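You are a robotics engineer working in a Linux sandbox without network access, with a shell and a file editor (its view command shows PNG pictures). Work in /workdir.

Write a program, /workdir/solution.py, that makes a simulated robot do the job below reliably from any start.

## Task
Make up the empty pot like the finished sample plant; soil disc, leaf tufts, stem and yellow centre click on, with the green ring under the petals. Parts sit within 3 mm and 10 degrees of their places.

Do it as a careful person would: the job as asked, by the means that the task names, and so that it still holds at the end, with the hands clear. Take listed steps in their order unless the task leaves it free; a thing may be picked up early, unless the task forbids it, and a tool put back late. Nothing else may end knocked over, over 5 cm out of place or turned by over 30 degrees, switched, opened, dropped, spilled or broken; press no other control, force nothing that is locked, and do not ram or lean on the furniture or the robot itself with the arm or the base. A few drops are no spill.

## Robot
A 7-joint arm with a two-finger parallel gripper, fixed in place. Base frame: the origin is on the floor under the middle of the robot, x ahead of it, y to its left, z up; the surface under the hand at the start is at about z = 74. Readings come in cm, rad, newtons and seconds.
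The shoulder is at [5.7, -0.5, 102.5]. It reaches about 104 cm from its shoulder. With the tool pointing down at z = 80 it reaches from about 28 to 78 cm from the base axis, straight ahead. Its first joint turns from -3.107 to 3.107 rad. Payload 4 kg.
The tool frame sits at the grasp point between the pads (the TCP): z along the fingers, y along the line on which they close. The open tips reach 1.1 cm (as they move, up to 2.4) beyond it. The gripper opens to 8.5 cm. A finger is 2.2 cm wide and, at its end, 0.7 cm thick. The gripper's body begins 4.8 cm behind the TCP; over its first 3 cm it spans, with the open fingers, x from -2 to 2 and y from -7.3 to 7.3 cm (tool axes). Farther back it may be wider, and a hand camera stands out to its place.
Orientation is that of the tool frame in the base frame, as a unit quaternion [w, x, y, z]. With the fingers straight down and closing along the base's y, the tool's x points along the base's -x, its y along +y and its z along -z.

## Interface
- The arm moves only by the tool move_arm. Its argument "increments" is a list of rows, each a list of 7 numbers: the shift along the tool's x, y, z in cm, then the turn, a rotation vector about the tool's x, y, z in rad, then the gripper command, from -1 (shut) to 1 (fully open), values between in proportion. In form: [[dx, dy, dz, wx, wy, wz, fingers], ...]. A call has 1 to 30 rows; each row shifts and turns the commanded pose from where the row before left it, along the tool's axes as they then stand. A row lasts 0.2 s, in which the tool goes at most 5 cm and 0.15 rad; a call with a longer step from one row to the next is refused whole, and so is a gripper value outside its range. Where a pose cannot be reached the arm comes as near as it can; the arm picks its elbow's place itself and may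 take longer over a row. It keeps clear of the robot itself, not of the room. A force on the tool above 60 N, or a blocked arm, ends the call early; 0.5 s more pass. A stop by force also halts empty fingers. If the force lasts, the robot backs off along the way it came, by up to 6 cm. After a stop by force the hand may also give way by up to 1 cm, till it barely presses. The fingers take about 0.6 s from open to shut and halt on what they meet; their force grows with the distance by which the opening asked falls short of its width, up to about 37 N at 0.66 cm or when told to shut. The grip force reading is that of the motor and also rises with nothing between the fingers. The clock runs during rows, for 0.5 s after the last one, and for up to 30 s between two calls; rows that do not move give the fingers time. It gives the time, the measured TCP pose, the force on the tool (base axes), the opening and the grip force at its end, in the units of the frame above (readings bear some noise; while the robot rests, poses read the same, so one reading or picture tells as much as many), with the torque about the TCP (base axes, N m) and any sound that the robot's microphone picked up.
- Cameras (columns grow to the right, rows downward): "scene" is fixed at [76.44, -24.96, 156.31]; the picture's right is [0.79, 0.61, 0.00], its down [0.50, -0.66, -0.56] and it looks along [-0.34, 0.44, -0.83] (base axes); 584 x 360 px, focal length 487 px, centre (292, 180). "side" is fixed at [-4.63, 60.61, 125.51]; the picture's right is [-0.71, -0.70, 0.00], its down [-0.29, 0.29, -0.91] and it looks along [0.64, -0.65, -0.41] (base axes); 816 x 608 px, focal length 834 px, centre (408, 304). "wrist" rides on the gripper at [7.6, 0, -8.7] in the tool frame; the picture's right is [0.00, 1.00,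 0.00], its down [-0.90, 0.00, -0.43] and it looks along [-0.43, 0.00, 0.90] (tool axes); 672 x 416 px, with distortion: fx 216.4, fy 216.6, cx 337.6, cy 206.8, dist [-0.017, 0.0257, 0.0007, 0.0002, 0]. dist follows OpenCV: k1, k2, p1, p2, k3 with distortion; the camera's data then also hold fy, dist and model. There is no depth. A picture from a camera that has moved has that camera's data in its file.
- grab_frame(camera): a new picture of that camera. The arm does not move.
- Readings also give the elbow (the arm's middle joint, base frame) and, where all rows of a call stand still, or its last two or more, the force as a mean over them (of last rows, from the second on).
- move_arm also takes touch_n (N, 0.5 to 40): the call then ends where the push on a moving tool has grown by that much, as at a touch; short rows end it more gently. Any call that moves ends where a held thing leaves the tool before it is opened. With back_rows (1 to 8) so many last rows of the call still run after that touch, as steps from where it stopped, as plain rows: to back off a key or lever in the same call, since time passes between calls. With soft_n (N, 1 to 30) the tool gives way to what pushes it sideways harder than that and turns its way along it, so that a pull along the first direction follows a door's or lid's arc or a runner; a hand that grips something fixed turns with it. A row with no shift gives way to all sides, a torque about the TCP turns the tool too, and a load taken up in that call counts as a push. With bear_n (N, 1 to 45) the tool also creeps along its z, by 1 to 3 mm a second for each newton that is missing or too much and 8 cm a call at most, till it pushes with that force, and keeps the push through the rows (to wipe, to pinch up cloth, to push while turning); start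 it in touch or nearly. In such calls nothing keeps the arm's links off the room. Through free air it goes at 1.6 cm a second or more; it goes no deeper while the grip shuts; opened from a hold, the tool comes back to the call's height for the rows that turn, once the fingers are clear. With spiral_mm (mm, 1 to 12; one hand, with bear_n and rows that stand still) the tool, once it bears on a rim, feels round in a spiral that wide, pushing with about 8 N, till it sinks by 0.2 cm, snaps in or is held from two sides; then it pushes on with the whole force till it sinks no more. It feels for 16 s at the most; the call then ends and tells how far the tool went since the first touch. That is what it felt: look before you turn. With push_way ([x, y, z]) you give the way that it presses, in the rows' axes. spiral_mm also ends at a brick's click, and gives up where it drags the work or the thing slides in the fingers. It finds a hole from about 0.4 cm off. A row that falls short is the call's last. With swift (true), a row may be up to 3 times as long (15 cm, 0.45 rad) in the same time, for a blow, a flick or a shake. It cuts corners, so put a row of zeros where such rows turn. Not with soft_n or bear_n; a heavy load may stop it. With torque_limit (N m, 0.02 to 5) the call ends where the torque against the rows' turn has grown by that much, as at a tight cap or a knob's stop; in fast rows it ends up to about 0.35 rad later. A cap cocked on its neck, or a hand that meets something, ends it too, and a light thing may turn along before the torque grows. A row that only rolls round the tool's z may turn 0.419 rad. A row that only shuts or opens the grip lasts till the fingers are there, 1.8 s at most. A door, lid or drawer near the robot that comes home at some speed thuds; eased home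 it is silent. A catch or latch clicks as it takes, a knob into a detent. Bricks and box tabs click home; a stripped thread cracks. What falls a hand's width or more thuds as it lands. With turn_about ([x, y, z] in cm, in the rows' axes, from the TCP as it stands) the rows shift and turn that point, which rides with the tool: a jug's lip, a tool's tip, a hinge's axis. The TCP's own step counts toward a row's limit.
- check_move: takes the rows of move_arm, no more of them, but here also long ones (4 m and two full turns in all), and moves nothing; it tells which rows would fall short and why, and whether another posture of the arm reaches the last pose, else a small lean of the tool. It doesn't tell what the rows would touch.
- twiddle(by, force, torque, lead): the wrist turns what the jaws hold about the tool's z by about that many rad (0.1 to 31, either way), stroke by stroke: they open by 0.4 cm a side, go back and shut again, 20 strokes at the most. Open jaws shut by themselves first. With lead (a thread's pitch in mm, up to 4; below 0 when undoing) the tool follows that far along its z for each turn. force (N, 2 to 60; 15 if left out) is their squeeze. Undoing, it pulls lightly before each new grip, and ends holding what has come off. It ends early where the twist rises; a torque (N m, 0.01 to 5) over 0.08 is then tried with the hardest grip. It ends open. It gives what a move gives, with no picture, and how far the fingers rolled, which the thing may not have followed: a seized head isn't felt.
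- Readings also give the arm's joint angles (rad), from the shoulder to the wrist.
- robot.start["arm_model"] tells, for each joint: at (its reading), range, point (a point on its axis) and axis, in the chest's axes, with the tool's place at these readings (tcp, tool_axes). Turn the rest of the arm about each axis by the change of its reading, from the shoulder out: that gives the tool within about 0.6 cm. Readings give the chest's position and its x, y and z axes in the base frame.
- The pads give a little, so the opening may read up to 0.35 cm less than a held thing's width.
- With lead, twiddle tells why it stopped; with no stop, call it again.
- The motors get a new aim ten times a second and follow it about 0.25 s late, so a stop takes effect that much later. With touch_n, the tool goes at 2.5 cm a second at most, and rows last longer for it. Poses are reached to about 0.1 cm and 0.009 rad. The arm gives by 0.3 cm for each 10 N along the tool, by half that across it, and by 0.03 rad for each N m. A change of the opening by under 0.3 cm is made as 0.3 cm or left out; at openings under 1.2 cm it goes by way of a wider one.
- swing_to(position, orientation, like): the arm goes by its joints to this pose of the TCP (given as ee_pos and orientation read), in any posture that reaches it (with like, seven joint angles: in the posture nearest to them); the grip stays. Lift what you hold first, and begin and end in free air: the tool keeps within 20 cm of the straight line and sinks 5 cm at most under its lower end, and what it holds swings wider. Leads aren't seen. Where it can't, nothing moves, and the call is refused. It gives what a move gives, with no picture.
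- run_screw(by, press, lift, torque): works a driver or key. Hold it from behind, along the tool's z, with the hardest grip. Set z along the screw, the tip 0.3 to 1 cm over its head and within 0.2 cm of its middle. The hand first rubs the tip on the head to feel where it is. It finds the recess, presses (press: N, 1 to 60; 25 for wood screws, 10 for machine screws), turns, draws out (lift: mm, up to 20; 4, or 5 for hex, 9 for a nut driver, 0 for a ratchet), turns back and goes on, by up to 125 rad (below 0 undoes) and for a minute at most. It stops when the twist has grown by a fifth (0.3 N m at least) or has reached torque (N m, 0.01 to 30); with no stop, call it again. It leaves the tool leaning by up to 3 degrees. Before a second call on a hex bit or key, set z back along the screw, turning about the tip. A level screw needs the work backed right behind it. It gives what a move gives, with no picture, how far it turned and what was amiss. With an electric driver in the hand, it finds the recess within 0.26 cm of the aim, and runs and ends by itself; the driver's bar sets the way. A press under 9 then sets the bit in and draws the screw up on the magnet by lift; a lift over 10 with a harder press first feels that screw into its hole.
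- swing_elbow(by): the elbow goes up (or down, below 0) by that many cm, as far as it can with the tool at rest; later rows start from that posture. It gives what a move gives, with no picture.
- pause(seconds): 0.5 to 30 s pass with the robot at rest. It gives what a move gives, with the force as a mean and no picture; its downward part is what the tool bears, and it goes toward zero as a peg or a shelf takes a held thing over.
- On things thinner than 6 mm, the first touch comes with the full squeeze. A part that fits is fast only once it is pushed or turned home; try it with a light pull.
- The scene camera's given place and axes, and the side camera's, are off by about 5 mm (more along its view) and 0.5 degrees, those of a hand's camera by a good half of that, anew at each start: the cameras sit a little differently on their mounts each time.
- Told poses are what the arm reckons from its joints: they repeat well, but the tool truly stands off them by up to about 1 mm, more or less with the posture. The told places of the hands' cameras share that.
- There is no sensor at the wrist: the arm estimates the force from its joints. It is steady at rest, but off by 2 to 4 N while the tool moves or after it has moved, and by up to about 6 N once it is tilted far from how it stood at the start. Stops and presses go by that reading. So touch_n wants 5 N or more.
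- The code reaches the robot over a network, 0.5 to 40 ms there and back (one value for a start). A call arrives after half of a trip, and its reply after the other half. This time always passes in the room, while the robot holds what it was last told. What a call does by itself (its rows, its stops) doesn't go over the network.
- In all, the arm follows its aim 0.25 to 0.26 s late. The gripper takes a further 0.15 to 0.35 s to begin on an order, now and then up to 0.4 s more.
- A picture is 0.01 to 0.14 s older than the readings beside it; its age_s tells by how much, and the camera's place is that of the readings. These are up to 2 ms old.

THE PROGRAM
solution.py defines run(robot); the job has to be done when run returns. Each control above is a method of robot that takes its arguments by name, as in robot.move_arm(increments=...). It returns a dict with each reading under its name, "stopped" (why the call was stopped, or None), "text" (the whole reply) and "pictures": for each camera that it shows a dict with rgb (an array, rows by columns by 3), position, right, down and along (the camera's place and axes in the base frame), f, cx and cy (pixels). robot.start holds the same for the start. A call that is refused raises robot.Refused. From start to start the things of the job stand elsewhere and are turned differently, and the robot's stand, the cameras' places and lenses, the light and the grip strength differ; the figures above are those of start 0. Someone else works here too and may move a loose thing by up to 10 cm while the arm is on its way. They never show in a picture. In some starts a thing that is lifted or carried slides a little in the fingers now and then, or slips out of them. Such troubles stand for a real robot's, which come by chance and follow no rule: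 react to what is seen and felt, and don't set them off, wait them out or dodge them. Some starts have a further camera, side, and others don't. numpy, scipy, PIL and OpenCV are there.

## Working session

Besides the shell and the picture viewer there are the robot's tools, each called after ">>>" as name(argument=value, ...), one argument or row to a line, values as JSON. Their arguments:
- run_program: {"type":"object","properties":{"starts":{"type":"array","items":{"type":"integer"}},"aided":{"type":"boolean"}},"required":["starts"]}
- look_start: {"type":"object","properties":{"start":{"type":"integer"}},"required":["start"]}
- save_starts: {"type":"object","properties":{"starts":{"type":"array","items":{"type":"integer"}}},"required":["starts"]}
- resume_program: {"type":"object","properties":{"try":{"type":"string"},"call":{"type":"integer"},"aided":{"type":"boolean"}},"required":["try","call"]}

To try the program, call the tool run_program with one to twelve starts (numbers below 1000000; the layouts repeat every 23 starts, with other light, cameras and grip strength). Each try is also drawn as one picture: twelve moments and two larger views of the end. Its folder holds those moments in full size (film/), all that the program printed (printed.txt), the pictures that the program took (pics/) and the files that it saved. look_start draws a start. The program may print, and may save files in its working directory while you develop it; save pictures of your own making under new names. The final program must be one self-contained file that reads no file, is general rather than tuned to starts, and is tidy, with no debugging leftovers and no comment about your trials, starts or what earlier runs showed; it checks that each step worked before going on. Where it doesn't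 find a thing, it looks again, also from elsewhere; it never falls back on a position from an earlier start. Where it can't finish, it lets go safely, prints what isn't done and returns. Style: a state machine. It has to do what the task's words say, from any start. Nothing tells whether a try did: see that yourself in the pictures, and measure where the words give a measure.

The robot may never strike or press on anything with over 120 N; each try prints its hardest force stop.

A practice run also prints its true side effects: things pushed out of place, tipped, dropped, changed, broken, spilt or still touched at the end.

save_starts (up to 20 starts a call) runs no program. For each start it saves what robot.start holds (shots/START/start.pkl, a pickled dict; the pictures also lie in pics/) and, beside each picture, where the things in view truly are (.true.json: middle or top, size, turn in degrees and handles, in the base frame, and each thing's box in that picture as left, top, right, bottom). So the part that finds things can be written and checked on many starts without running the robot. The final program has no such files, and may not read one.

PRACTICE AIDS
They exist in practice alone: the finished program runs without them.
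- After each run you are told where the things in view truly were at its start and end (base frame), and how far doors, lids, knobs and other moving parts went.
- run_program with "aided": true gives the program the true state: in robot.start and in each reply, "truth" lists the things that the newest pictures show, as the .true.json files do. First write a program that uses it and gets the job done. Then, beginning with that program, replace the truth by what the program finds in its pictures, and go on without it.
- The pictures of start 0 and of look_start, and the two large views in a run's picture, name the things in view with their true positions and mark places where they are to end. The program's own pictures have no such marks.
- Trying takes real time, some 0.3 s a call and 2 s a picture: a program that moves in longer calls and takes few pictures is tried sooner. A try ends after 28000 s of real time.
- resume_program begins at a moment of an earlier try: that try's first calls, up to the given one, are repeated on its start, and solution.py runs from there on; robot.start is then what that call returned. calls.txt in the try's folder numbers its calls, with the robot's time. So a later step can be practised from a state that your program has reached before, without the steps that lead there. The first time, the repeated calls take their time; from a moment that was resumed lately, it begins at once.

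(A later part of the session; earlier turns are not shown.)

```bash
cd /workdir && sed -n 298,410p src/h_job.py
```

```text
        if part.kind in (SEPALS, CENTRE) and 1 < lean(part.pose) < 2:
            # Its two ends differ little, so each is looked at from well out in front of it.
            heading += wrap(2 * (bearing(part.pose[:, 2]) + np.pi / 2 - heading)) / 2
            sides = (1.7, 0, -1.7)
        top = part.middle * [1, 1, 0] + UP * max(post[3] for post in part.posts())
        views = self.look_round(top, heading, sides)
        scene = views, self.plan, self.surroundings(part), part.middle
        found = find_perched(part.kind, *scene) if part.perched else find([part.kind], *scene)
        if not found:
            raise Setback(f'the {part.kind.name} is not where it was')
        moved = apart(found[0].middle, part.middle)
        part.pose = found[0].pose
        return self.inspect if moved > 3 else self.grasp

    def grasp_at(self, spin, pitch):
        """The tool's pose on the part, turned about its axis and pitched about the closing line.

        A slanted pad reaches lowest with one corner, so a low part is taken near that corner.
        """
        kind, pose = self.part.kind, self.part.pose
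        fallen = lean(pose) > 1
        axes = pose[:3, :3] if kind is PETALS else turn(UP * bearing(pose[:, 2])) @ turn([0, lean(pose), 0])
        axes = axes @ hand_axes(spin, pitch)
        slant = np.arccos(np.clip(-axes[2, 2], -1, 1)) if fallen else abs(pitch)
        if slant > 1.05:
            return None
        hold = self.part.point(kind.height / 2 if fallen and kind in (SEPALS, CENTRE) else kind.hold)
        room = hold[2] - (self.plan.ground(hold) + SKIM if fallen else self.part.point(kind.floor)[2])
        from_edge = min(PAD_HALF_WIDTH, room / max(2 * np.sin(slant), 0.01))
        depth = min(max(kind.depth, 0.7 * fallen), (room - from_edge * np.sin(slant)) / np.cos(slant))
        if depth < 0.11:
            return None
        in_tool = [-np.sign(axes[2, 0]) * (PAD_HALF_WIDTH - from_edge), 0, finger_tip(kind.width) - depth]
        return frame(hold - axes @ in_tool, axes)

    def plan_grasp(self):
        """The best free way to take the part: as straight along its axis as reach and room allow."""
        kind, tilted = self.part.kind, lean(self.part.pose)
        spins = np.arange(6) * np.pi / 3 if kind is PETALS else np.arange(24) * np.pi / 12
        pitches = np.arange(-31, 32) / 10 if tilted > 1 else np.arange(-8, 9) / 10
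        posts, options = self.posts(self.part), []
        for spin in spins:
            for pitch in pitches:
                tool = self.grasp_at(spin, pitch)
                if tool is None or abs(tool[2, 1]) > (0.05 if tilted > 1 else 0.35):
                    continue
                shun = sum(abs(np.sin(tilt_and_heading(tool)[1] - heading)) < 0.5 for heading in self.shunned)
                cost = (strain(tool) + strain(shifted(tool, 10 * UP), 0.5) + 3 * shun + 3 * abs(tool[2, 1])
                        + (4 if pitch > 0 or tilted > 1 else 6) * abs(pitch))
                if cost < np.inf:
                    options.append((cost, tool))
        opened = hand_points(kind.opening)
        body = np.vstack([opened, hand_points(kind.width)])
        best = (np.inf, None)
        for cost, tool in sorted(options, key=lambda option: option[0]):
            if cost > best[0]:
                break
            points = place(tool, body)
            room = clearance(points, posts)
            height = points[:, 2] - self.plan.ground(points)
            behind = height[body[:, 2] < -3].min()
            cost += 3 * max(0, 1.3 - room) + 8 * max(0, (SKIM if tilted > 1 else 0.15) - height.min()) + max(0, 2.5 - behind)
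            cost += 20 * max(0, 0.25 - room)
            if room > -0.3 and behind > 1.2 and height.min() > -0.25 and cost < best[0]:
                best = (cost, shifted(tool, max(0, SKIM - height.min()) * UP))
        return best[1]

    def grasp(self):
        """Come down on the part after a last look, close on it and lift it."""
        arm, part, kind = self.arm, self.part, self.part.kind
        tool = self.plan_grasp()
        if tool is None or len(self.shunned) >= 2:
            return self.nudge
        back = part.pose[:3, 2] if lean(part.pose) < 1 else UP
        grip = seen_from(part.pose, tool)
        arm.open(kind.opening)
        top = max(post[3] for post in part.posts())
        standoff = top + 0.6 - (tool[2, 3] - finger_tip(kind.opening)) if lean(part.pose) < 1 else 3.5
        self.travel(shifted(tool, max(standoff, 2.2) * back), part)
        last = self.look()
        others = self.surroundings(part)
        lengthwise = 0 if lean(part.pose) > 1 and kind.height > 5 else 0.3
        pose, score = fit(kind.model, part.pose, [last], (lengthwise, 0.3, 0), others=others,
                          axes=turn(UP * bearing(part.pose[:, 2])), blurs=(3, 1.5, 1))
        if score < 0.5 or apart(pose[:3, 3], part.pose[:3, 3]) > 0.6:
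            arm.shift(3 * UP)
            return self.inspect
        part.pose = pose
        tool = pose @ grip
        arm.follow([shifted(tool, back * (back @ (arm.tool[:3, 3] - tool[:3, 3])))])
        arm.feel(tool[:3, 3] - arm.tool[:3, 3], 7, 0.4)
        if np.linalg.norm(arm.tool[:3, 3] - tool[:3, 3]) < 0.3:
            held = seen_from(arm.tool, part.pose)
            arm.shut()
            if abs(arm.gap - kind.width) < 0.45:
                held[1, 3] -= place(held, kind.hold * UP)[1]
                self.held, arm.holding, self.aims = held, arm.gap, 0
                arm.feel(1.5 * UP, 25, 0.5)
                arm.shift(2.5 * UP)
                crooked = kind is not DISC and lean(part.pose) > (0.1 if self.laid_flat else 0.035)
                awkward = self.foot_hidden() or (abs(held[0, 2]) > 0.45 and not self.laid_flat)
                return self.lay_flat if crooked or awkward else self.aim
        print(f'missed the {kind.name}')
        self.shunned.append(tilt_and_heading(tool)[1])
        arm.open(kind.opening)
        arm.shift((standoff + 2) * back)
        return self.inspect

    def crowding(self, point):
        """How little room the hand would have round a part at this spot."""
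        x, y, radius, top = self.posts(self.part).T
        lack = np.minimum(top - TABLE_Z, 6) + 2 + radius - np.hypot(x - point[0], y - point[1])
        lack = np.r_[lack, 3.5 - abs(self.plan.inside(point) + 0.5), abs(np.hypot(*point[:2]) - 55) - 18]
```

```bash
cd /workdir && cat src/a_head.py src/b_hand.py src/d_parts.py
```

```text
"""Make up the empty pot like the sample plant.

Everything is measured with the wrist camera: it is calibrated on the finger pads, and
simple solid models of the parts are fitted to colour maps of its pictures.
Lengths are in cm, angles in rad, and poses are 4 x 4 matrices in the base frame.
A part's frame has its origin in the middle of its underside and z along its axis.
"""
from contextlib import suppress
from dataclasses import dataclass, field

import cv2
import numpy as np
from scipy.ndimage import map_coordinates, maximum_filter1d
from scipy.optimize import least_squares
from scipy.spatial.transform import Rotation

TABLE_Z = 74.0
BOARD_Z = 74.9
BOARD_SIZE = np.array([32.0, 84.0])
BOARD_PINS = [(-10.3, -19.0), (-1.0, -10.5), (0.4, 10.0), (0.0, 16.8), (-3.1, 23.3), (-10.0, 23.3)]  # from its middle
UP = np.array([0.0, 0.0, 1.0])


# ---------------------------------------------------------------- geometry

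def turn(vector):
    return cv2.Rodrigues(np.asarray(vector, float))[0]


def turn_vector(matrix):
    return Rotation.from_matrix(matrix).as_rotvec()


def frame(position=(0, 0, 0), axes=np.eye(3)):
    pose = np.eye(4)
    pose[:3, :3], pose[:3, 3] = axes, position
    return pose


def place(pose, points):
    return np.asarray(points, float) @ pose[:3, :3].T + pose[:3, 3]


def shifted(pose, shift):
    return frame(shift) @ pose


def seen_from(reference, pose):
    return np.linalg.inv(reference) @ pose


def unit(vector):
    return np.asarray(vector, float) / max(np.linalg.norm(vector), 1e-9)


def wrap(angle):
    return (angle + np.pi) % (2 * np.pi) - np.pi


def level(angle):
    """The horizontal unit vector with this heading."""
    return np.array([np.cos(angle), np.sin(angle), 0.0])


def bearing(vector):
    return np.arctan2(vector[1], vector[0])


def swing(start, end):
    """The shortest rotation vector that takes one direction to another."""
    normal = np.cross(start, end)
    return unit(normal) * np.arctan2(np.linalg.norm(normal), np.dot(start, end))


def lean(pose):
    """The angle between a part's axis and the vertical."""
    return np.arccos(np.clip(pose[2, 2], -1, 1))


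def apart(first, second):
    """The horizontal distance between two points."""
    return np.hypot(first[0] - second[0], first[1] - second[1])


def lathe(*profile, at=(0, 0), sides=20):
    """Points of a convex solid of revolution, from (radius, height) pairs."""
    angles = np.arange(sides) * 2 * np.pi / sides
    return np.vstack([np.c_[at[0] + r * np.cos(angles), at[1] + r * np.sin(angles),
                            np.full(sides, z)] for r, z in profile])


def whorl(first, *outline):
    """Six leaves round the axis; each is given by (radius, half width, height) triples."""
    leaf = np.array([(r, side * w, z) for r, w, z in outline for side in (1, -1)])
    return [leaf @ turn(UP * (first + k * np.pi / 3)).T for k in range(6)]


def box(xs, ys, zs):
    return np.array([(x, y, z) for x in xs for y in ys for z in zs], float)


# ---------------------------------------------------------------- the hand's shape

FULL_GAP = 8.52
PAD_HALF_WIDTH = 0.85


def finger_tip(gap):
    """How far the finger tips reach beyond the TCP at this opening."""
    return 2.4 - 1.3 * (max(gap, 0) / 8.5) ** 2.4


def hand_solids(gap):
    """Convex solids that enclose the fingers, their links and the palm (tool frame)."""
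    inner, tip = gap / 2, finger_tip(gap)
    reach = 6.4 + gap / 8.5
    finger = [
        np.vstack([box((-PAD_HALF_WIDTH, PAD_HALF_WIDTH), (inner, inner + 0.7), (tip,)),
                   box((-1.1, 1.1), (inner, inner + 0.7), (tip - 0.3, tip - 3.9))]),
        np.vstack([box((-1.1, 1.1), (inner, inner + 0.8), (tip - 0.6,)),
                   box((-1.1, 1.1), (inner, inner + 1.4), (tip - 1.2, tip - 3.9))]),
        np.vstack([box((-1.5, 1.5), (inner, inner + 1.9), (tip - 3.3,)),
                   box((-2.0, 2.0), (min(inner, 0.7), inner + 2.3), (-6.0,))]),
        np.vstack([box((-1.4, 1.4), (inner + 1, inner + 2.4), (tip - 3.7,)),
                   box((-1.4, 1.4), (inner + 1, reach), (tip - 5.6 - gap / 8.5, -7.8))]),
    ]
    palm = box((-2.0, 2.0), (-3.8, 3.8), (-4.8, -9.8))
    return finger + [solid * [1, -1, 1] for solid in finger] + [palm]


def hand_points(gap):
    """Points spread over the whole hand, with its camera and wrist (tool frame)."""
    solids = hand_solids(gap) + [
        box((6.5, 10), (-4.5, 4.5), (-8.3, -12)), box((3, 8.5), (-4.5, 4.5), (-11, -18)),
        box((-5.5, -3), (-1.6, 1.6), (-8, -12)), lathe((3.8, -9.8), (3.8, -13), sides=10),
        lathe((4.7, -13), (4.7, -22), sides=10), lathe((4.7, -22), (4.7, -31), sides=6)]
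    points = np.vstack([(a[:, None] * share + a[None] * (1 - share)).reshape(-1, 3)
                        for a in solids for share in (1, 0.8, 0.5)])
    sparse = points[np.unique(np.round(points / 1.2), axis=0, return_index=True)[1]]
    return np.vstack(hand_solids(gap) + [sparse])


def distances(points, posts):
    """How far each point is beside and above each post (x, y, radius, top) that is near."""
    posts = np.reshape(posts, (-1, 4))
    low, high = points.min(axis=0), points.max(axis=0)
    reach = posts[:, 2:3] + 3
    posts = posts[np.all((posts[:, :2] > low[:2] - reach) & (posts[:, :2] < high[:2] + reach), axis=1)]
    points = points[points[:, 2] < np.max(posts[:, 3], initial=0) + 3]
    beside = np.hypot(points[:, :1] - posts[:, 0], points[:, 1:2] - posts[:, 1]) - posts[:, 2]
    return beside, points[:, 2:] - posts[:, 3]


def clearance(points, posts):
    return np.min(np.maximum(*distances(points, posts)), initial=3.0)


def rise_needed(points, posts, margin):
    beside, above = distances(points, posts)
    return np.max((margin - above)[beside < margin], initial=0.0)


# ---------------------------------------------------------------- the parts

@dataclass(frozen=True, eq=False)
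class Kind:
    name: str
    colour: str
    model: list            # painted solids, as the colour maps show them
    hull: list             # (radius, height) pairs of the shape that it rests on
    radius: float
    height: float
    period: float = 0.0    # angle after which it looks the same again; 0 if it is round
    hold: float = 0.0      # height of the point that the pads take
    depth: float = 0.0     # how far the finger tips reach past that point
    floor: float = 0.0     # height that the finger tips have to stay above
    width: float = 0.0     # opening when it is held
    opening: float = 0.0   # opening to come down on it with
    seat: float = 0.0      # height of its place above the pot's underside
    entry: float = 0.0     # how far above its place it first meets what takes it
    clicks: bool = False
    lying: float = np.pi / 2  # lean of its axis when it lies on its side
    mark: list = None      # the foot or the hole, which shows best where it is in the hand


def painted(colour, *solids, strength=1.0):
    return [(colour, strength, solid) for solid in solids]


PEGS = [2.9 * level(np.pi / 4 + k * np.pi / 2) for k in range(4)]
PEG_MODEL = painted('green', lathe((0.31, 0), (0.31, 0.85), sides=10))


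def model_at(model, pose):
    return [(colour, strength, place(pose, solid)) for colour, strength, solid in model]


POT = Kind('pot', 'drab', hull=[(4.4, 0), (5.05, 7.5)], radius=5.05, height=7.5, model=(
    painted(None, lathe((4.4, 0), (4.8, 5.5), sides=40))
    + painted('drab', lathe((5.0, 5.9), (5.1, 7.4), sides=40))))

DISC = Kind(
    'soil disc', 'drab', hull=[(4.42, 0), (4.42, 0.8), (0.3, 3.5)], radius=4.45, height=3.5, period=np.pi / 2,
    model=(painted('drab', lathe((4.42, 0), (4.42, 0.8), sides=40))
           + [solid for peg in PEGS for solid in model_at(PEG_MODEL, frame(peg + 0.8 * UP))]
           + painted('drab', lathe((0.8, 0.8), (0.8, 2.6))) + model_at(PEG_MODEL, frame(2.6 * UP))),
    hold=1.9, depth=0.75, floor=1.05, width=1.6, opening=3.2, seat=5.8, entry=1.7, clicks=True)

TUFT = Kind(
    'leaf tuft', 'green', hull=[(0.57, 0), (1.1, 3), (1.65, 5.9), (0.4, 7.7)], radius=1.7, height=7.7, lying=1.39,
    model=(painted('green', lathe((1.13, 4.37), (1.45, 5.7), (0.89, 7.23)), strength=0.45)
           + painted('green', lathe((0.52, 0), (0.52, 1.95)),
                     lathe((0.52, 1.95), (1.13, 4.37), (1.07, 5.75), (0.51, 7.18)))),
    mark=(painted('green', lathe((0.54, 0), (0.54, 1.95)))
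          + painted(None, lathe((0.8, 2.6), (1.7, 5.9), (0.9, 7.7)))),
    hold=5.9, depth=0.9, floor=4.0, width=3.35, opening=5.2, seat=6.6, entry=0.9, clicks=True)

STEM = Kind(
    'stem', 'green', hull=[(0.6, 0), (0.6, 1.7), (0.35, 4), (0.35, 7), (0.6, 10), (0.24, 12.65)],
    radius=0.6, height=12.65,
    model=painted('green', lathe((0.57, 0), (0.57, 1.74)), lathe((0.35, 1), (0.35, 9.9)),
                  lathe((0.61, 9.75), (0.61, 10.0)), lathe((0.27, 9.9), (0.27, 12.48))),
    mark=(painted('green', lathe((0.57, 0), (0.57, 1.74)), lathe((0.35, 1), (0.35, 5)))
          + painted(None, lathe((0.7, 4.5), (0.7, 12.7)))),
    hold=9.9, depth=1.6, floor=7.0, width=1.16, opening=2.8, seat=8.4, entry=0.9, clicks=True)

SEPALS = Kind(
    'green ring', 'green', hull=[(1, 0), (1, 1)], radius=1.0, height=1.0, period=np.pi / 3,
    model=painted('green', *whorl(0, (0.9, 0.6, 0.11), (1.25, 0.58, 0.52), (1.6, 0.42, 0.56), (1.94, 0.13, 0.64)),
                  lathe((1.02, -0.08), (1.02, 1.04))),
    mark=painted('hole', lathe((0.29, 1.0))),
    hold=0.65, depth=0.42, floor=0.2, width=1.95, opening=3.6, seat=18.4, entry=2.65)

PETALS = Kind(
    'petal ring', 'red', hull=[(0.65, 0), (2.75, 1.35), (2.2, 1.55)], radius=2.9, height=1.5, period=np.pi / 3,
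    model=painted('red', *whorl(0, (0.5, 0.4, 0), (1.63, 1.38, 0.62), (2.52, 0.75, 1.16), (2.89, 0.08, 1.38)),
                  *whorl(np.pi / 6, (0.4, 0.3, 0.3), (1.71, 1.01, 1.19), (2.27, 0.08, 1.55)),
                  lathe((0.65, 0), (0.65, 0.8))),
    mark=painted('hole', lathe((0.29, 0.8))),
    hold=1.3, depth=0.85, floor=0.25, width=5.04, opening=6.8, seat=19.4, entry=1.65)

CENTRE = Kind(
    'yellow centre', 'yellow', hull=[(0.75, 0), (0.75, 1.45), (0.5, 1.75)], radius=0.75, height=1.75,
    model=painted('yellow', lathe((0.75, 0.05), (0.75, 1.33), (0.46, 1.75))),
    hold=1.1, depth=0.5, floor=0.55, width=1.5, opening=3.2, seat=20.33, entry=0.75, clicks=True)

ASSEMBLY = [DISC, TUFT, TUFT, TUFT, TUFT, STEM, SEPALS, PETALS, CENTRE]


@dataclass(eq=False)
class Thing:
    kind: Kind
    pose: np.ndarray
    score: float = 0.0
    perched: bool = False  # whether it rests on or against something else

    def point(self, height):
        return place(self.pose, height * UP)

    @property
    def middle(self):
        return self.point(self.kind.height / 2)

    def solids(self, colours=None, above=np.inf):
        """Solids that enclose all that shows of it; or only those of some colours or above a height."""
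        model = self.kind.model + (painted('green', lathe((1.1, 4), (1.75, 5.9), (0.9, 7.7))) if self.kind is TUFT else [])
        return [solid for colour, _, solid in model_at(model, self.pose)
                if colours is None or colour in colours or solid[:, 2].max() > above]

    def confusing(self, view, pose, colours):
        """Its solids that may cover a model at this pose in this view, or be taken for it."""
        camera = view.camera[:3, 3]
        in_front = apart(camera, self.middle) < apart(camera, pose[:3, 3]) + self.kind.radius
        return self.solids(colours, pose[2, 3] + 2 if in_front else np.inf)

    def overlaps(self, other):
        """Whether the two are so near that they may be one and the same patch of colour."""
        nearest = min(apart(mine, theirs) for mine in self.posts() for theirs in other.posts())
        return self.kind.colour == other.kind.colour and nearest < max(2.5, other.kind.radius)

    def posts(self):
        """Upright cylinders (x, y, radius, top) that enclose it."""
        kind = self.kind
        if kind is DISC and lean(self.pose) < 0.04:
            return [(*self.point(0)[:2], radius, self.point(top)[2]) for radius, top in ((4.45, 1.7), (0.8, 3.5))]
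        count = 1 + int(kind.height * np.sin(lean(self.pose)) / 0.7)
        centres = [self.point(h) for h in np.linspace(kind.height, 0, count)]
        return [(x, y, kind.radius, z + kind.radius * np.sin(lean(self.pose))) for x, y, z in centres]


class Clutter:
    """Something that is not part of the job and has to be left alone."""

    def __init__(self, footprint, margin, top):
        self.footprint, self.margin, self.top = footprint[:, :2], margin, top

    def solids(self, colours=None):
        corners = cv2.convexHull(np.float32(self.footprint))[:, 0]
        profile = (self.margin, TABLE_Z), (self.margin, self.top)
        return [np.vstack([lathe(*profile, at=corner, sides=8) for corner in corners])]

    def confusing(self, view, pose, colours):
        nearest = np.linalg.norm(self.footprint - view.camera[:2, 3], axis=1).min() - self.margin
        in_front = nearest < apart(view.camera[:3, 3], pose[:3, 3]) + 3
        return self.solids() if in_front and self.top > pose[2, 3] + 4 else []

    def covers(self, point):
        return np.linalg.norm(self.footprint - point[:2], axis=1).min() < self.margin

    def posts(self):
        spread = np.unique(np.round(self.footprint / 0.8), axis=0, return_index=True)[1]
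        return [(x, y, self.margin, self.top) for x, y in self.footprint[spread]]
```

```bash
cd /workdir && cat src/f_find.py src/e_fit.py
```

```text
# ---------------------------------------------------------------- finding things

class Plan:
    """A map of the work area seen from above, and the kit's board on it."""

    def __init__(self, origin, low, high, cell):
        self.cell = cell
        self.corner = origin @ frame([low[0], low[1], 0])
        self.size = tuple(int((b - a) / cell) for a, b in zip(low, high))
        self.board = origin
        self.table = np.ones(self.size[::-1], np.uint8)

    def mark_table(self, views):
        """Leave out whatever lies beyond the table's edges."""
        surface = self.occupied(views, 'wood', TABLE_Z) | self.occupied(views, 'board', BOARD_Z)
        blobs = self.blobs(surface, 1.5)
        if blobs:
            self.table[:] = 0
            fill(self.table, self.cells(blobs[0]), 1)

    def points(self, mask):
        return place(self.corner, np.c_[columns, rows, 0 * rows] * self.cell)

    def cells(self, points):
        return place(np.linalg.inv(self.corner), points)[..., :2] / self.cell

    def votes(self, views, colours, z, known=()):
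        """For each cell, how many views show one of these colours at this height, known things apart."""
        plane = frame([0, 0, z]) @ self.corner @ np.diag([self.cell, self.cell, 1, 1])
        total = np.zeros(self.size[::-1], np.float32)
        rows, columns = np.indices(total.shape)
        solids = [solid for thing in known for solid in thing.solids(colours)]
        for view in views:
            warp = (view.matrix() @ plane)[:, [0, 1, 3]]
            picture = np.float32(sum(view.colour(colour) for colour in colours) * view.free)
            ahead = warp[2, 0] * columns + warp[2, 1] * rows + warp[2, 2] > 1
            total += ahead * cv2.warpPerspective(picture * (1 - view.outline(solids, 2)), warp, self.size,
                                                 flags=cv2.WARP_INVERSE_MAP | cv2.INTER_LINEAR)
        return total

    def occupied(self, views, colour, z, known=()):
        """Cells that show this colour at this height and through which the ground hardly ever shows."""
        found = self.votes(views, [colour], z)
        clear = self.votes(views, [name for name in ('wood', 'board') if name != colour], z)
        unexplained = self.votes(views, [colour], z, known) if known else found
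        return self.table * ((found > min(1.2, 0.55 * len(views))) & (found > 2.2 * clear) & (unexplained > 0.5))

    def blobs(self, mask, thinnest=0.0):
        """The points of each connected patch of a mask, the largest first."""
        width = 2 * int(thinnest / self.cell / 2) + 1
        mask = cv2.morphologyEx(mask, cv2.MORPH_CLOSE, np.ones((min(width, 5),) * 2, np.uint8))
        mask = cv2.morphologyEx(mask, cv2.MORPH_OPEN, disk(width // 2))
        count, labels = cv2.connectedComponents(mask)
        return sorted((self.points(labels == k) for k in range(1, count)), key=len, reverse=True)

    def inside(self, points):
        """How far these points lie inside the board's edge (below 0: outside)."""
        local = place(np.linalg.inv(self.board), points)[..., :2]
        return np.min(BOARD_SIZE / 2 - np.abs(local), axis=-1)

    def ground(self, points, margin=0.0):
        return np.where(self.inside(points) > margin, BOARD_Z, TABLE_Z)

    def hover(self, kind, pose):
        """How far a part is above the ground (below 0: sunk in); the board's edge is not known exactly."""
        points = place(pose, lathe(*kind.hull))
        return min((np.min(points[:, 2] - self.ground(points, margin)) for margin in (-0.6, 0, 0.6)), key=abs)


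def find_board(views):
    """The board's frame (x across it, away from the robot) and the size of what was seen of it."""
    plan = Plan(np.eye(4), (-120, -120), (120, 120), 0.3)
    found, bare = plan.votes(views, ['board'], BOARD_Z), plan.votes(views, ['wood'], BOARD_Z)
    blobs = plan.blobs(np.uint8(found > 0.4 + bare), 2.0)
    if not blobs or len(blobs[0]) * plan.cell ** 2 < 150:
        return None, np.zeros(2)
    centre, size, angle = cv2.minAreaRect(np.float32(blobs[0][:, :2]))
    heading = np.radians(angle) + (np.pi / 2 if size[0] > size[1] else 0)
    heading += np.pi if level(heading)[:2] @ centre < 0 else 0
    edge = plan.points((found > 0.5) & (cv2.blur(np.float32(found > bare), (3, 3)) < 0.8) & (cv2.blur(bare, (5, 5)) > 0.3))

    def misfit(x):
        plan.board = frame([x[0], x[1], 0], turn(UP * x[2]))
        return np.r_[plan.inside(edge) - 0.1, 0.1 * (x[:2] - centre), x[2] - heading]

    misfit(least_squares(misfit, [*centre, heading], loss='cauchy', f_scale=0.3).x)
    return plan.board, np.sort(size)


def find_clutter(plan, views):
    """The dish, the ball in it, and the sample plant, which stands beyond the board."""
    clutter = [Clutter(points, 0.4, BOARD_Z + 2.3)
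               for points in plan.blobs(plan.occupied(views, 'blue', BOARD_Z + 2), 1.0)]
    for points in plan.blobs(plan.occupied(views, 'lime', BOARD_Z + 4), 2.0):
        width = min(cv2.minAreaRect(np.float32(points[:, :2]))[1])
        clutter.append(Clutter(points.mean(axis=0)[None], width / 2 + 0.6, BOARD_Z + 7.1))
    for points in plan.blobs(plan.occupied(views, 'green', TABLE_Z + 11.5), 1.0):
        if place(np.linalg.inv(plan.board), points.mean(axis=0))[0] > BOARD_SIZE[0] / 2 + 2:
            clutter.append(Clutter(points, 6.5, TABLE_Z + 23))
    return clutter


def spines(length, points, ways, density):
    """The few straight lines of this length, through the points, that run where it is densest."""
    lines = points[:, None, None] + ways[:, None] * np.linspace(-0.5, 0.5, 16)[:, None] * length
    cover, found = density(lines).mean(axis=2), []
    while len(found) < 6 and cover.max() > 0.35:
        point, way = np.unravel_index(cover.argmax(), cover.shape)
        found += [(points[point], ways[way]), (points[point], -ways[way])]
        near = np.linalg.norm(points - points[point], axis=1) < 0.35 * length
        cover[near[:, None] & (np.abs(ways @ ways[way]) > 0.9)] = 0
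    return found


def posed(kind, middle, slope, heading=0.0, spin=0.0):
    axes = turn(UP * heading) @ turn([0, slope, 0]) @ turn(UP * spin)
    return frame(middle - axes[:, 2] * kind.height / 2, axes)


def spins_of(kind):
    return kind.period * np.arange(3 if kind.period else 1) / 3


def resting_poses(kind, points, mask, plan):
    """The ways in which a part may stand or lie on this patch of a mask."""
    centre = points.mean(axis=0)
    poses = [posed(kind, centre, 0, 0, spin) for spin in spins_of(kind)]
    if kind in (SEPALS, PETALS, CENTRE):
        poses += [posed(kind, centre, np.pi, 0, spin) for spin in spins_of(kind)]
    if kind in (SEPALS, CENTRE):
        poses += [posed(kind, centre, slope, heading, spin)
                  for slope in ([kind.lying, 2.35] if kind is CENTRE else [kind.lying])
                  for heading in np.arange(12) * np.pi / 6 for spin in spins_of(kind)]
    if kind in (TUFT, STEM):
        ridge = cv2.GaussianBlur(np.float32(mask), (0, 0), 1.2)
        ways = np.array([level(heading) for heading in np.arange(36) * np.pi / 36])
        poses += [posed(kind, middle, kind.lying, bearing(way)) for middle, way in
                  spines(kind.height, points, ways, lambda spots: sample(ridge, plan.cells(spots)))]
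    return [shifted(pose, (plan.ground(centre) - place(pose, lathe(*kind.hull))[:, 2].min()) * UP) for pose in poses]


def at_rest(kind, pose, plan):
    """The nearest pose in which a part stands or lies flat on the ground; None if it seems propped up."""
    middle = place(pose, kind.height / 2 * UP)
    on_edge = plan.inside(middle) < 0.7 and plan.inside(place(pose, lathe(*kind.hull))).max() > -0.3
    rest = min((0, kind.lying, np.pi), key=lambda angle: abs(angle - lean(pose)))
    if abs(rest - lean(pose)) > (0.04 if on_edge or kind is POT else 0.11):
        return None
    axis = np.sin(rest) * level(bearing(pose[:, 2])) + np.cos(rest) * UP
    flat = frame(middle - axis * kind.height / 2, turn(swing(pose[:3, 2], axis)) @ pose[:3, :3])
    hover = plan.hover(kind, flat)
    return shifted(flat, -hover * UP) if abs(hover) < 0.8 else None


def settle(kind, pose, views, others, plan):
    """Fit a loose part; it scores the less the farther it is from resting on the ground."""
    spin = 0.3 if kind.period else 0
    lying = 1 < lean(pose) < 2
    if lying:
        rise = 0.08 if kind.height > 5 else 0
        axes = turn(UP * bearing(pose[:, 2]))
        pose, score = fit(kind.model, pose, views, (1, 1, 0.2), (0, rise, 0.3), spin, others, axes=axes)
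    else:
        tilt = 0.15 if kind in (POT, DISC, PETALS) else 0
        pose, score = fit(kind.model, pose, views, (1, 1, 0.4), (tilt, tilt, 0), spin, others)
        if kind is DISC:
            pose = spun_to_match(kind.model, pose, views, others)
            pose, score = fit(kind.model, pose, views, (1, 1, 0.4), (tilt, tilt, 0), spin, others, blurs=(2, 1))
    flat = at_rest(kind, pose, plan)
    if flat is not None:
        pose, score = fit(kind.model, flat, views, (0.5, 0.5, 0), (0, 0, 0.1 * lying), spin, others, blurs=(2, 1))
    hover = abs(plan.hover(kind, pose))
    return pose, (score - 0.15 * max(hover - 0.3, 0)) * (hover < 1.3 and not 0.45 < lean(pose) < 1.1)


def hole_agreement(pose, views):
    """Whether the centre's dark hole shows where this pose has it (up to 1) or not (down to -1)."""
    marks = []
    for view in views:
        dark = view.colour('spot') * view.free * view.outline([place(pose, lathe((0.45, 0), (0.45, 1.5)))], 0)
        facing = np.clip(-3 * unit(view.camera[:3, 3] - pose[:3, 3]) @ pose[:3, 2], 0, 1)
        there = facing * np.max(dark * view.outline([place(pose, lathe((0.15, 0)))], 0))
        marks.append(2.5 * there - dark.max() - 0.5 * facing)
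    return np.mean(marks)


def merit(thing, views, plan):
    """The score with what else tells apart poses whose outlines are almost the same.

    Parts mostly stand upright, and one that has toppled off the board has its top away from it.
    """
    fell_off = -2.5 < plan.inside(thing.middle) < 0 and 1 < lean(thing.pose) < 2
    towards_board = plan.inside(thing.middle + thing.pose[:3, 2]) - plan.inside(thing.middle)
    hole = hole_agreement(thing.pose, views) if thing.kind is CENTRE else 0
    return thing.score + 0.1 * hole - 0.005 * lean(thing.pose) - (0.02 * towards_board if fell_off else 0)


def promising(kind, poses, views, others):
    """The clearly different ones among those poses that match the views best."""
    scores = [agreement(patches_of(kind.model, pose, views, others), pose) for pose in poses]
    chosen = []
    for score, pose in sorted(zip(scores, poses), key=lambda entry: -entry[0]):
        fresh = all(pose[:3, 2] @ old[:3, 2] < 0.75 or apart(pose[:3, 3], old[:3, 3]) > 3 for old in chosen)
        if score > max(0.15, 0.7 * max(scores)) and fresh:
            chosen.append(pose)
    return chosen


def candidates(kind, views, plan, others, near):
    """Fitted poses of this kind of part on each patch of its colour that the others do not explain."""
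    known = [other for other in others if isinstance(other, Thing)]
    slices = {POT: (7.0,), DISC: (0.8,)}.get(kind, (0.5, 1.1))
    mask = np.max([plan.occupied(views, kind.colour, ground + z, known)
                   for ground in (TABLE_Z, BOARD_Z) for z in slices], axis=0)
    for points in plan.blobs(mask, kind.radius if kind.colour == 'drab' else 0):
        centre, area = points.mean(axis=0), len(points) * plan.cell ** 2
        if (not 0.1 * kind.radius ** 2 < area < 8 * kind.radius ** 2 + 80
                or (near is not None and apart(centre, near) > 16)
                or any(isinstance(other, Clutter) and other.covers(centre) for other in others)):
            continue
        for pose in promising(kind, resting_poses(kind, points, mask, plan), views, others):
            yield Thing(kind, *settle(kind, pose, views, others, plan))


def in_sight(thing, views, others):
    """The share of a part that no other thing hides."""
    free, whole = (sum(patch.overlap(thing.pose)[1] for patch in patches_of(thing.kind.model, thing.pose, views, hiding))
                   for hiding in (others, ()))
    return free / (whole + 1)


def find(kinds, views, plan, others=(), near=None):
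    """All parts of these kinds that the views show, the best match first.

    Of parts that touch, one is found in each round, and the next round looks past it.
    """
    things, kinds = [], list(dict.fromkeys(kinds))
    while kinds:
        known, new = [*others, *things], []
        options = [thing for kind in kinds for thing in candidates(kind, views, plan, known, near)
                   if thing.score > (0.7 if kind.colour == 'drab' else 0.45)]
        for thing in sorted(options, key=lambda option: -merit(option, views, plan)):
            if not any(thing.overlaps(other) for other in new) and in_sight(thing, views, known) > 0.35:
                new.append(thing)
        things += new
        kinds = [kind for kind in kinds if kind.colour == 'green' and any(t.kind.colour == 'green' for t in new)]
    return things


def find_perched(kind, views, plan, others, near=None):
    """A part that rests on or against something else, at any height and slant; a list of one or none."""
    known = [solid for other in others for solid in other.solids([kind.colour])]
    maps = [(3 * cv2.dilate(view.colour(kind.colour), disk(1)) - 2) * view.free * (1 - view.outline(known, 2))
            for view in views]

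    def density(spots):
        """How many views show the colour here, less twice as many as do not; 1 for three or more."""
        return np.clip(sum(sample(np.pad(votes, 1), view.project(spots) + 1)
                           for votes, view in zip(maps, views)) / 3, -1, 1)

    flat = plan.points(plan.table * (np.indices(plan.table.shape) % 2).all(axis=0))
    flat = flat if near is None else flat[np.linalg.norm((flat - near)[:, :2], axis=1) < 12]
    points = np.vstack([spots[density(spots) > 0.5] for spots in flat + np.arange(75, 97, 0.7)[:, None, None] * UP])
    if not len(points):
        return []
    points = points[::1 + len(points) // 500]
    slopes = np.arange(10) * np.pi / 18
    ways = np.array([posed(kind, 0 * UP, slope, heading)[:3, 2] for slope in slopes
                     for heading in np.linspace(0, 2 * np.pi, 1 + int(30 * np.sin(slope)), endpoint=False)])
    if kind.height > 5:
        starts = spines(kind.height, points, ways, density)
    else:
        together = np.linalg.norm(points[:, None] - points, axis=2) < kind.radius + 0.5
        starts = [(points[together[together.sum(axis=1).argmax()]].mean(axis=0), side * way)
                  for way in ways[::7] for side in (1, -1)]
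    poses = [posed(kind, middle, np.arccos(way[2]), bearing(way), spin) for middle, way in starts for spin in spins_of(kind)]
    things = [Thing(kind, *fit(kind.model, pose, views, (1, 1, 1), 0.3, 0.3 * bool(kind.period), others), True)
              for pose in promising(kind, poses, views, others)]
    things = [thing for thing in things if thing.score > 0.5 and in_sight(thing, views, others) > 0.25]
    return sorted(things, key=lambda thing: -merit(thing, views, plan))[:1]

# ---------------------------------------------------------------- fitting models to pictures

class Patch:
    """The piece of one view in which a model is compared with the colour maps.

    A model is a list of (colour, strength, solid); later solids are painted over earlier ones.
    Where a solid of no fixed colour (None) shows, the picture is left out of the comparison.
    """

    def __init__(self, view, model, pose, others, margin):
        self.model, self.matrix = model, view.matrix()
        self.points = np.vstack([solid for _, _, solid in model])
        self.cuts = np.cumsum([len(solid) for _, _, solid in model])[:-1]
        self.colours = sorted({colour for colour, _, _ in model if colour})
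        pixels = view.project(place(pose, self.points))
        self.low = np.clip(pixels.min(axis=0) - margin, 0, view.size).astype(int)
        high = np.clip(pixels.max(axis=0) + margin, 0, view.size).astype(int)
        self.size = high - self.low
        self.usable = self.size.min() > 8 and place(seen_from(view.camera, pose), [0, 0, 0])[2] > 3
        if self.usable:
            window = np.s_[self.low[1]:high[1], self.low[0]:high[0]]
            hidden = [solid for other in others for solid in other.confusing(view, pose, self.colours)]
            self.weight = np.float32(view.free[window] * (1 - view.outline(hidden, 2)[window]))
            if view.load is not None:
                self.weight *= 1 - view.load[window]
            self.seen = [view.colour(colour)[window] for colour in self.colours]
            self.fine = 2 if self.size.prod() > 15000 else 4
            self.weight *= 1 - cv2.dilate(np.uint8(self.draw(pose, [None])[0] > 0.5), np.ones((5, 5), np.uint8))

    def draw(self, pose, colours=None):
        pixels = (project(self.matrix @ pose, self.points) - self.low + 0.5) * self.fine - 0.5
        pieces = np.split(pixels, self.cuts)
        drawings = []
        for colour in colours or self.colours:
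            canvas = np.zeros(self.size[::-1] * self.fine, np.uint8)
            for (own, strength, _), piece in zip(self.model, pieces):
                fill(canvas, piece, int(250 * strength) if own == colour else 0)
            drawings.append(cv2.resize(canvas, tuple(self.size), interpolation=cv2.INTER_AREA) / np.float32(250))
        return drawings

    def misfit(self, pose, blur):
        step = max(1, int(blur))
        layers = [cv2.GaussianBlur(self.weight * (drawn - seen), (0, 0), blur)[::step, ::step]
                  for drawn, seen in zip(self.draw(pose), self.seen)]
        return np.ravel(layers) * step * np.sqrt(2.8 * blur)

    def overlap(self, pose):
        """Pixel counts of what model and picture share, of the model, and of both together."""
        counts = np.zeros(3)
        for drawn, seen in zip(self.draw(pose), self.seen):
            near = cv2.dilate(np.uint8(drawn > 0), np.ones((9, 9), np.uint8)) * self.weight
            counts += [np.sum(near * layer) for layer in (np.minimum(drawn, seen), drawn, np.maximum(drawn, seen))]
        return counts


def patches_of(model, pose, views, others=(), margin=8):
    return [p for p in (Patch(view, model, pose, others, margin) for view in views) if p.usable]


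def agreement(patches, pose):
    """How well a model at this pose matches the pictures, from 0 to 1."""
    shared, _, both = sum((patch.overlap(pose) for patch in patches), np.zeros(3))
    return shared / (both + 10)


def spun_to_match(model, pose, views, others):
    """The pose turned, by up to an eighth of a turn, to where the model's green pieces show."""
    green = [solid for solid in model if solid[0] == 'green']
    poses = [pose @ frame(axes=turn(UP * angle)) for angle in np.arange(-9, 9) * np.pi / 36]
    return max(poses, key=lambda turned: agreement(patches_of(green, turned, views, others), turned))


def fit(model, pose, views, shift, tilt=0.0, spin=0.0, others=(), pivot=None, axes=np.eye(3), blurs=(4, 2, 1)):
    """Refine a pose so that the model matches the views; gives the pose and the agreement.

    shift and tilt tell how far the pose may be off along and about the given axes, and spin how
    far about the part's own axis; a zero keeps that one fixed. others: things to look past.
    """
    spread = np.r_[shift, np.multiply(tilt, np.ones(3)), spin]
    free = np.flatnonzero(spread)
    extent = np.vstack([solid for _, _, solid in model])
    pivot = extent.mean(axis=0) * UP if pivot is None else np.asarray(pivot, float)
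    size = np.linalg.norm(extent - pivot, axis=1).max()
    nudge = np.r_[[0.06] * 3, [0.08 / size] * 3, 0.08 / np.hypot(*extent[:, :2].T).max()]

    def moved(x):
        turned = turn(axes @ x[3:6]) @ pose[:3, :3] @ turn(UP * x[6])
        return frame(place(pose, pivot) + axes @ x[:3] - turned @ pivot, turned)

    x, patches = np.zeros(7), []
    for blur in blurs:
        patches = patches_of(model, moved(x), views, others, 6 + 3 * blur)
        if not patches:
            return pose, 0.0

        def misfit(y):
            return np.concatenate([p.misfit(moved(y), blur) for p in patches] + [y[free] / spread[free]])

        now = misfit(x)
        for _ in range(5):
            probes = np.diag(nudge * max(1, blur / 2))[free]
            slopes = np.array([(misfit(x + d) - misfit(x - d)) / 2 for d in probes])
            step = -np.linalg.solve(slopes @ slopes.T, slopes @ now) @ probes
            trials = [(x + gain * step, misfit(x + gain * step)) for gain in (0.5, 1, 2)]
            best, then = min(trials, key=lambda trial: trial[1] @ trial[1])
            if then @ then >= now @ now:
                break
            x, now = best, then
            if np.max(np.abs(step) / nudge) < 0.15 * blur:
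                break
    return moved(x), agreement(patches, moved(x))
```

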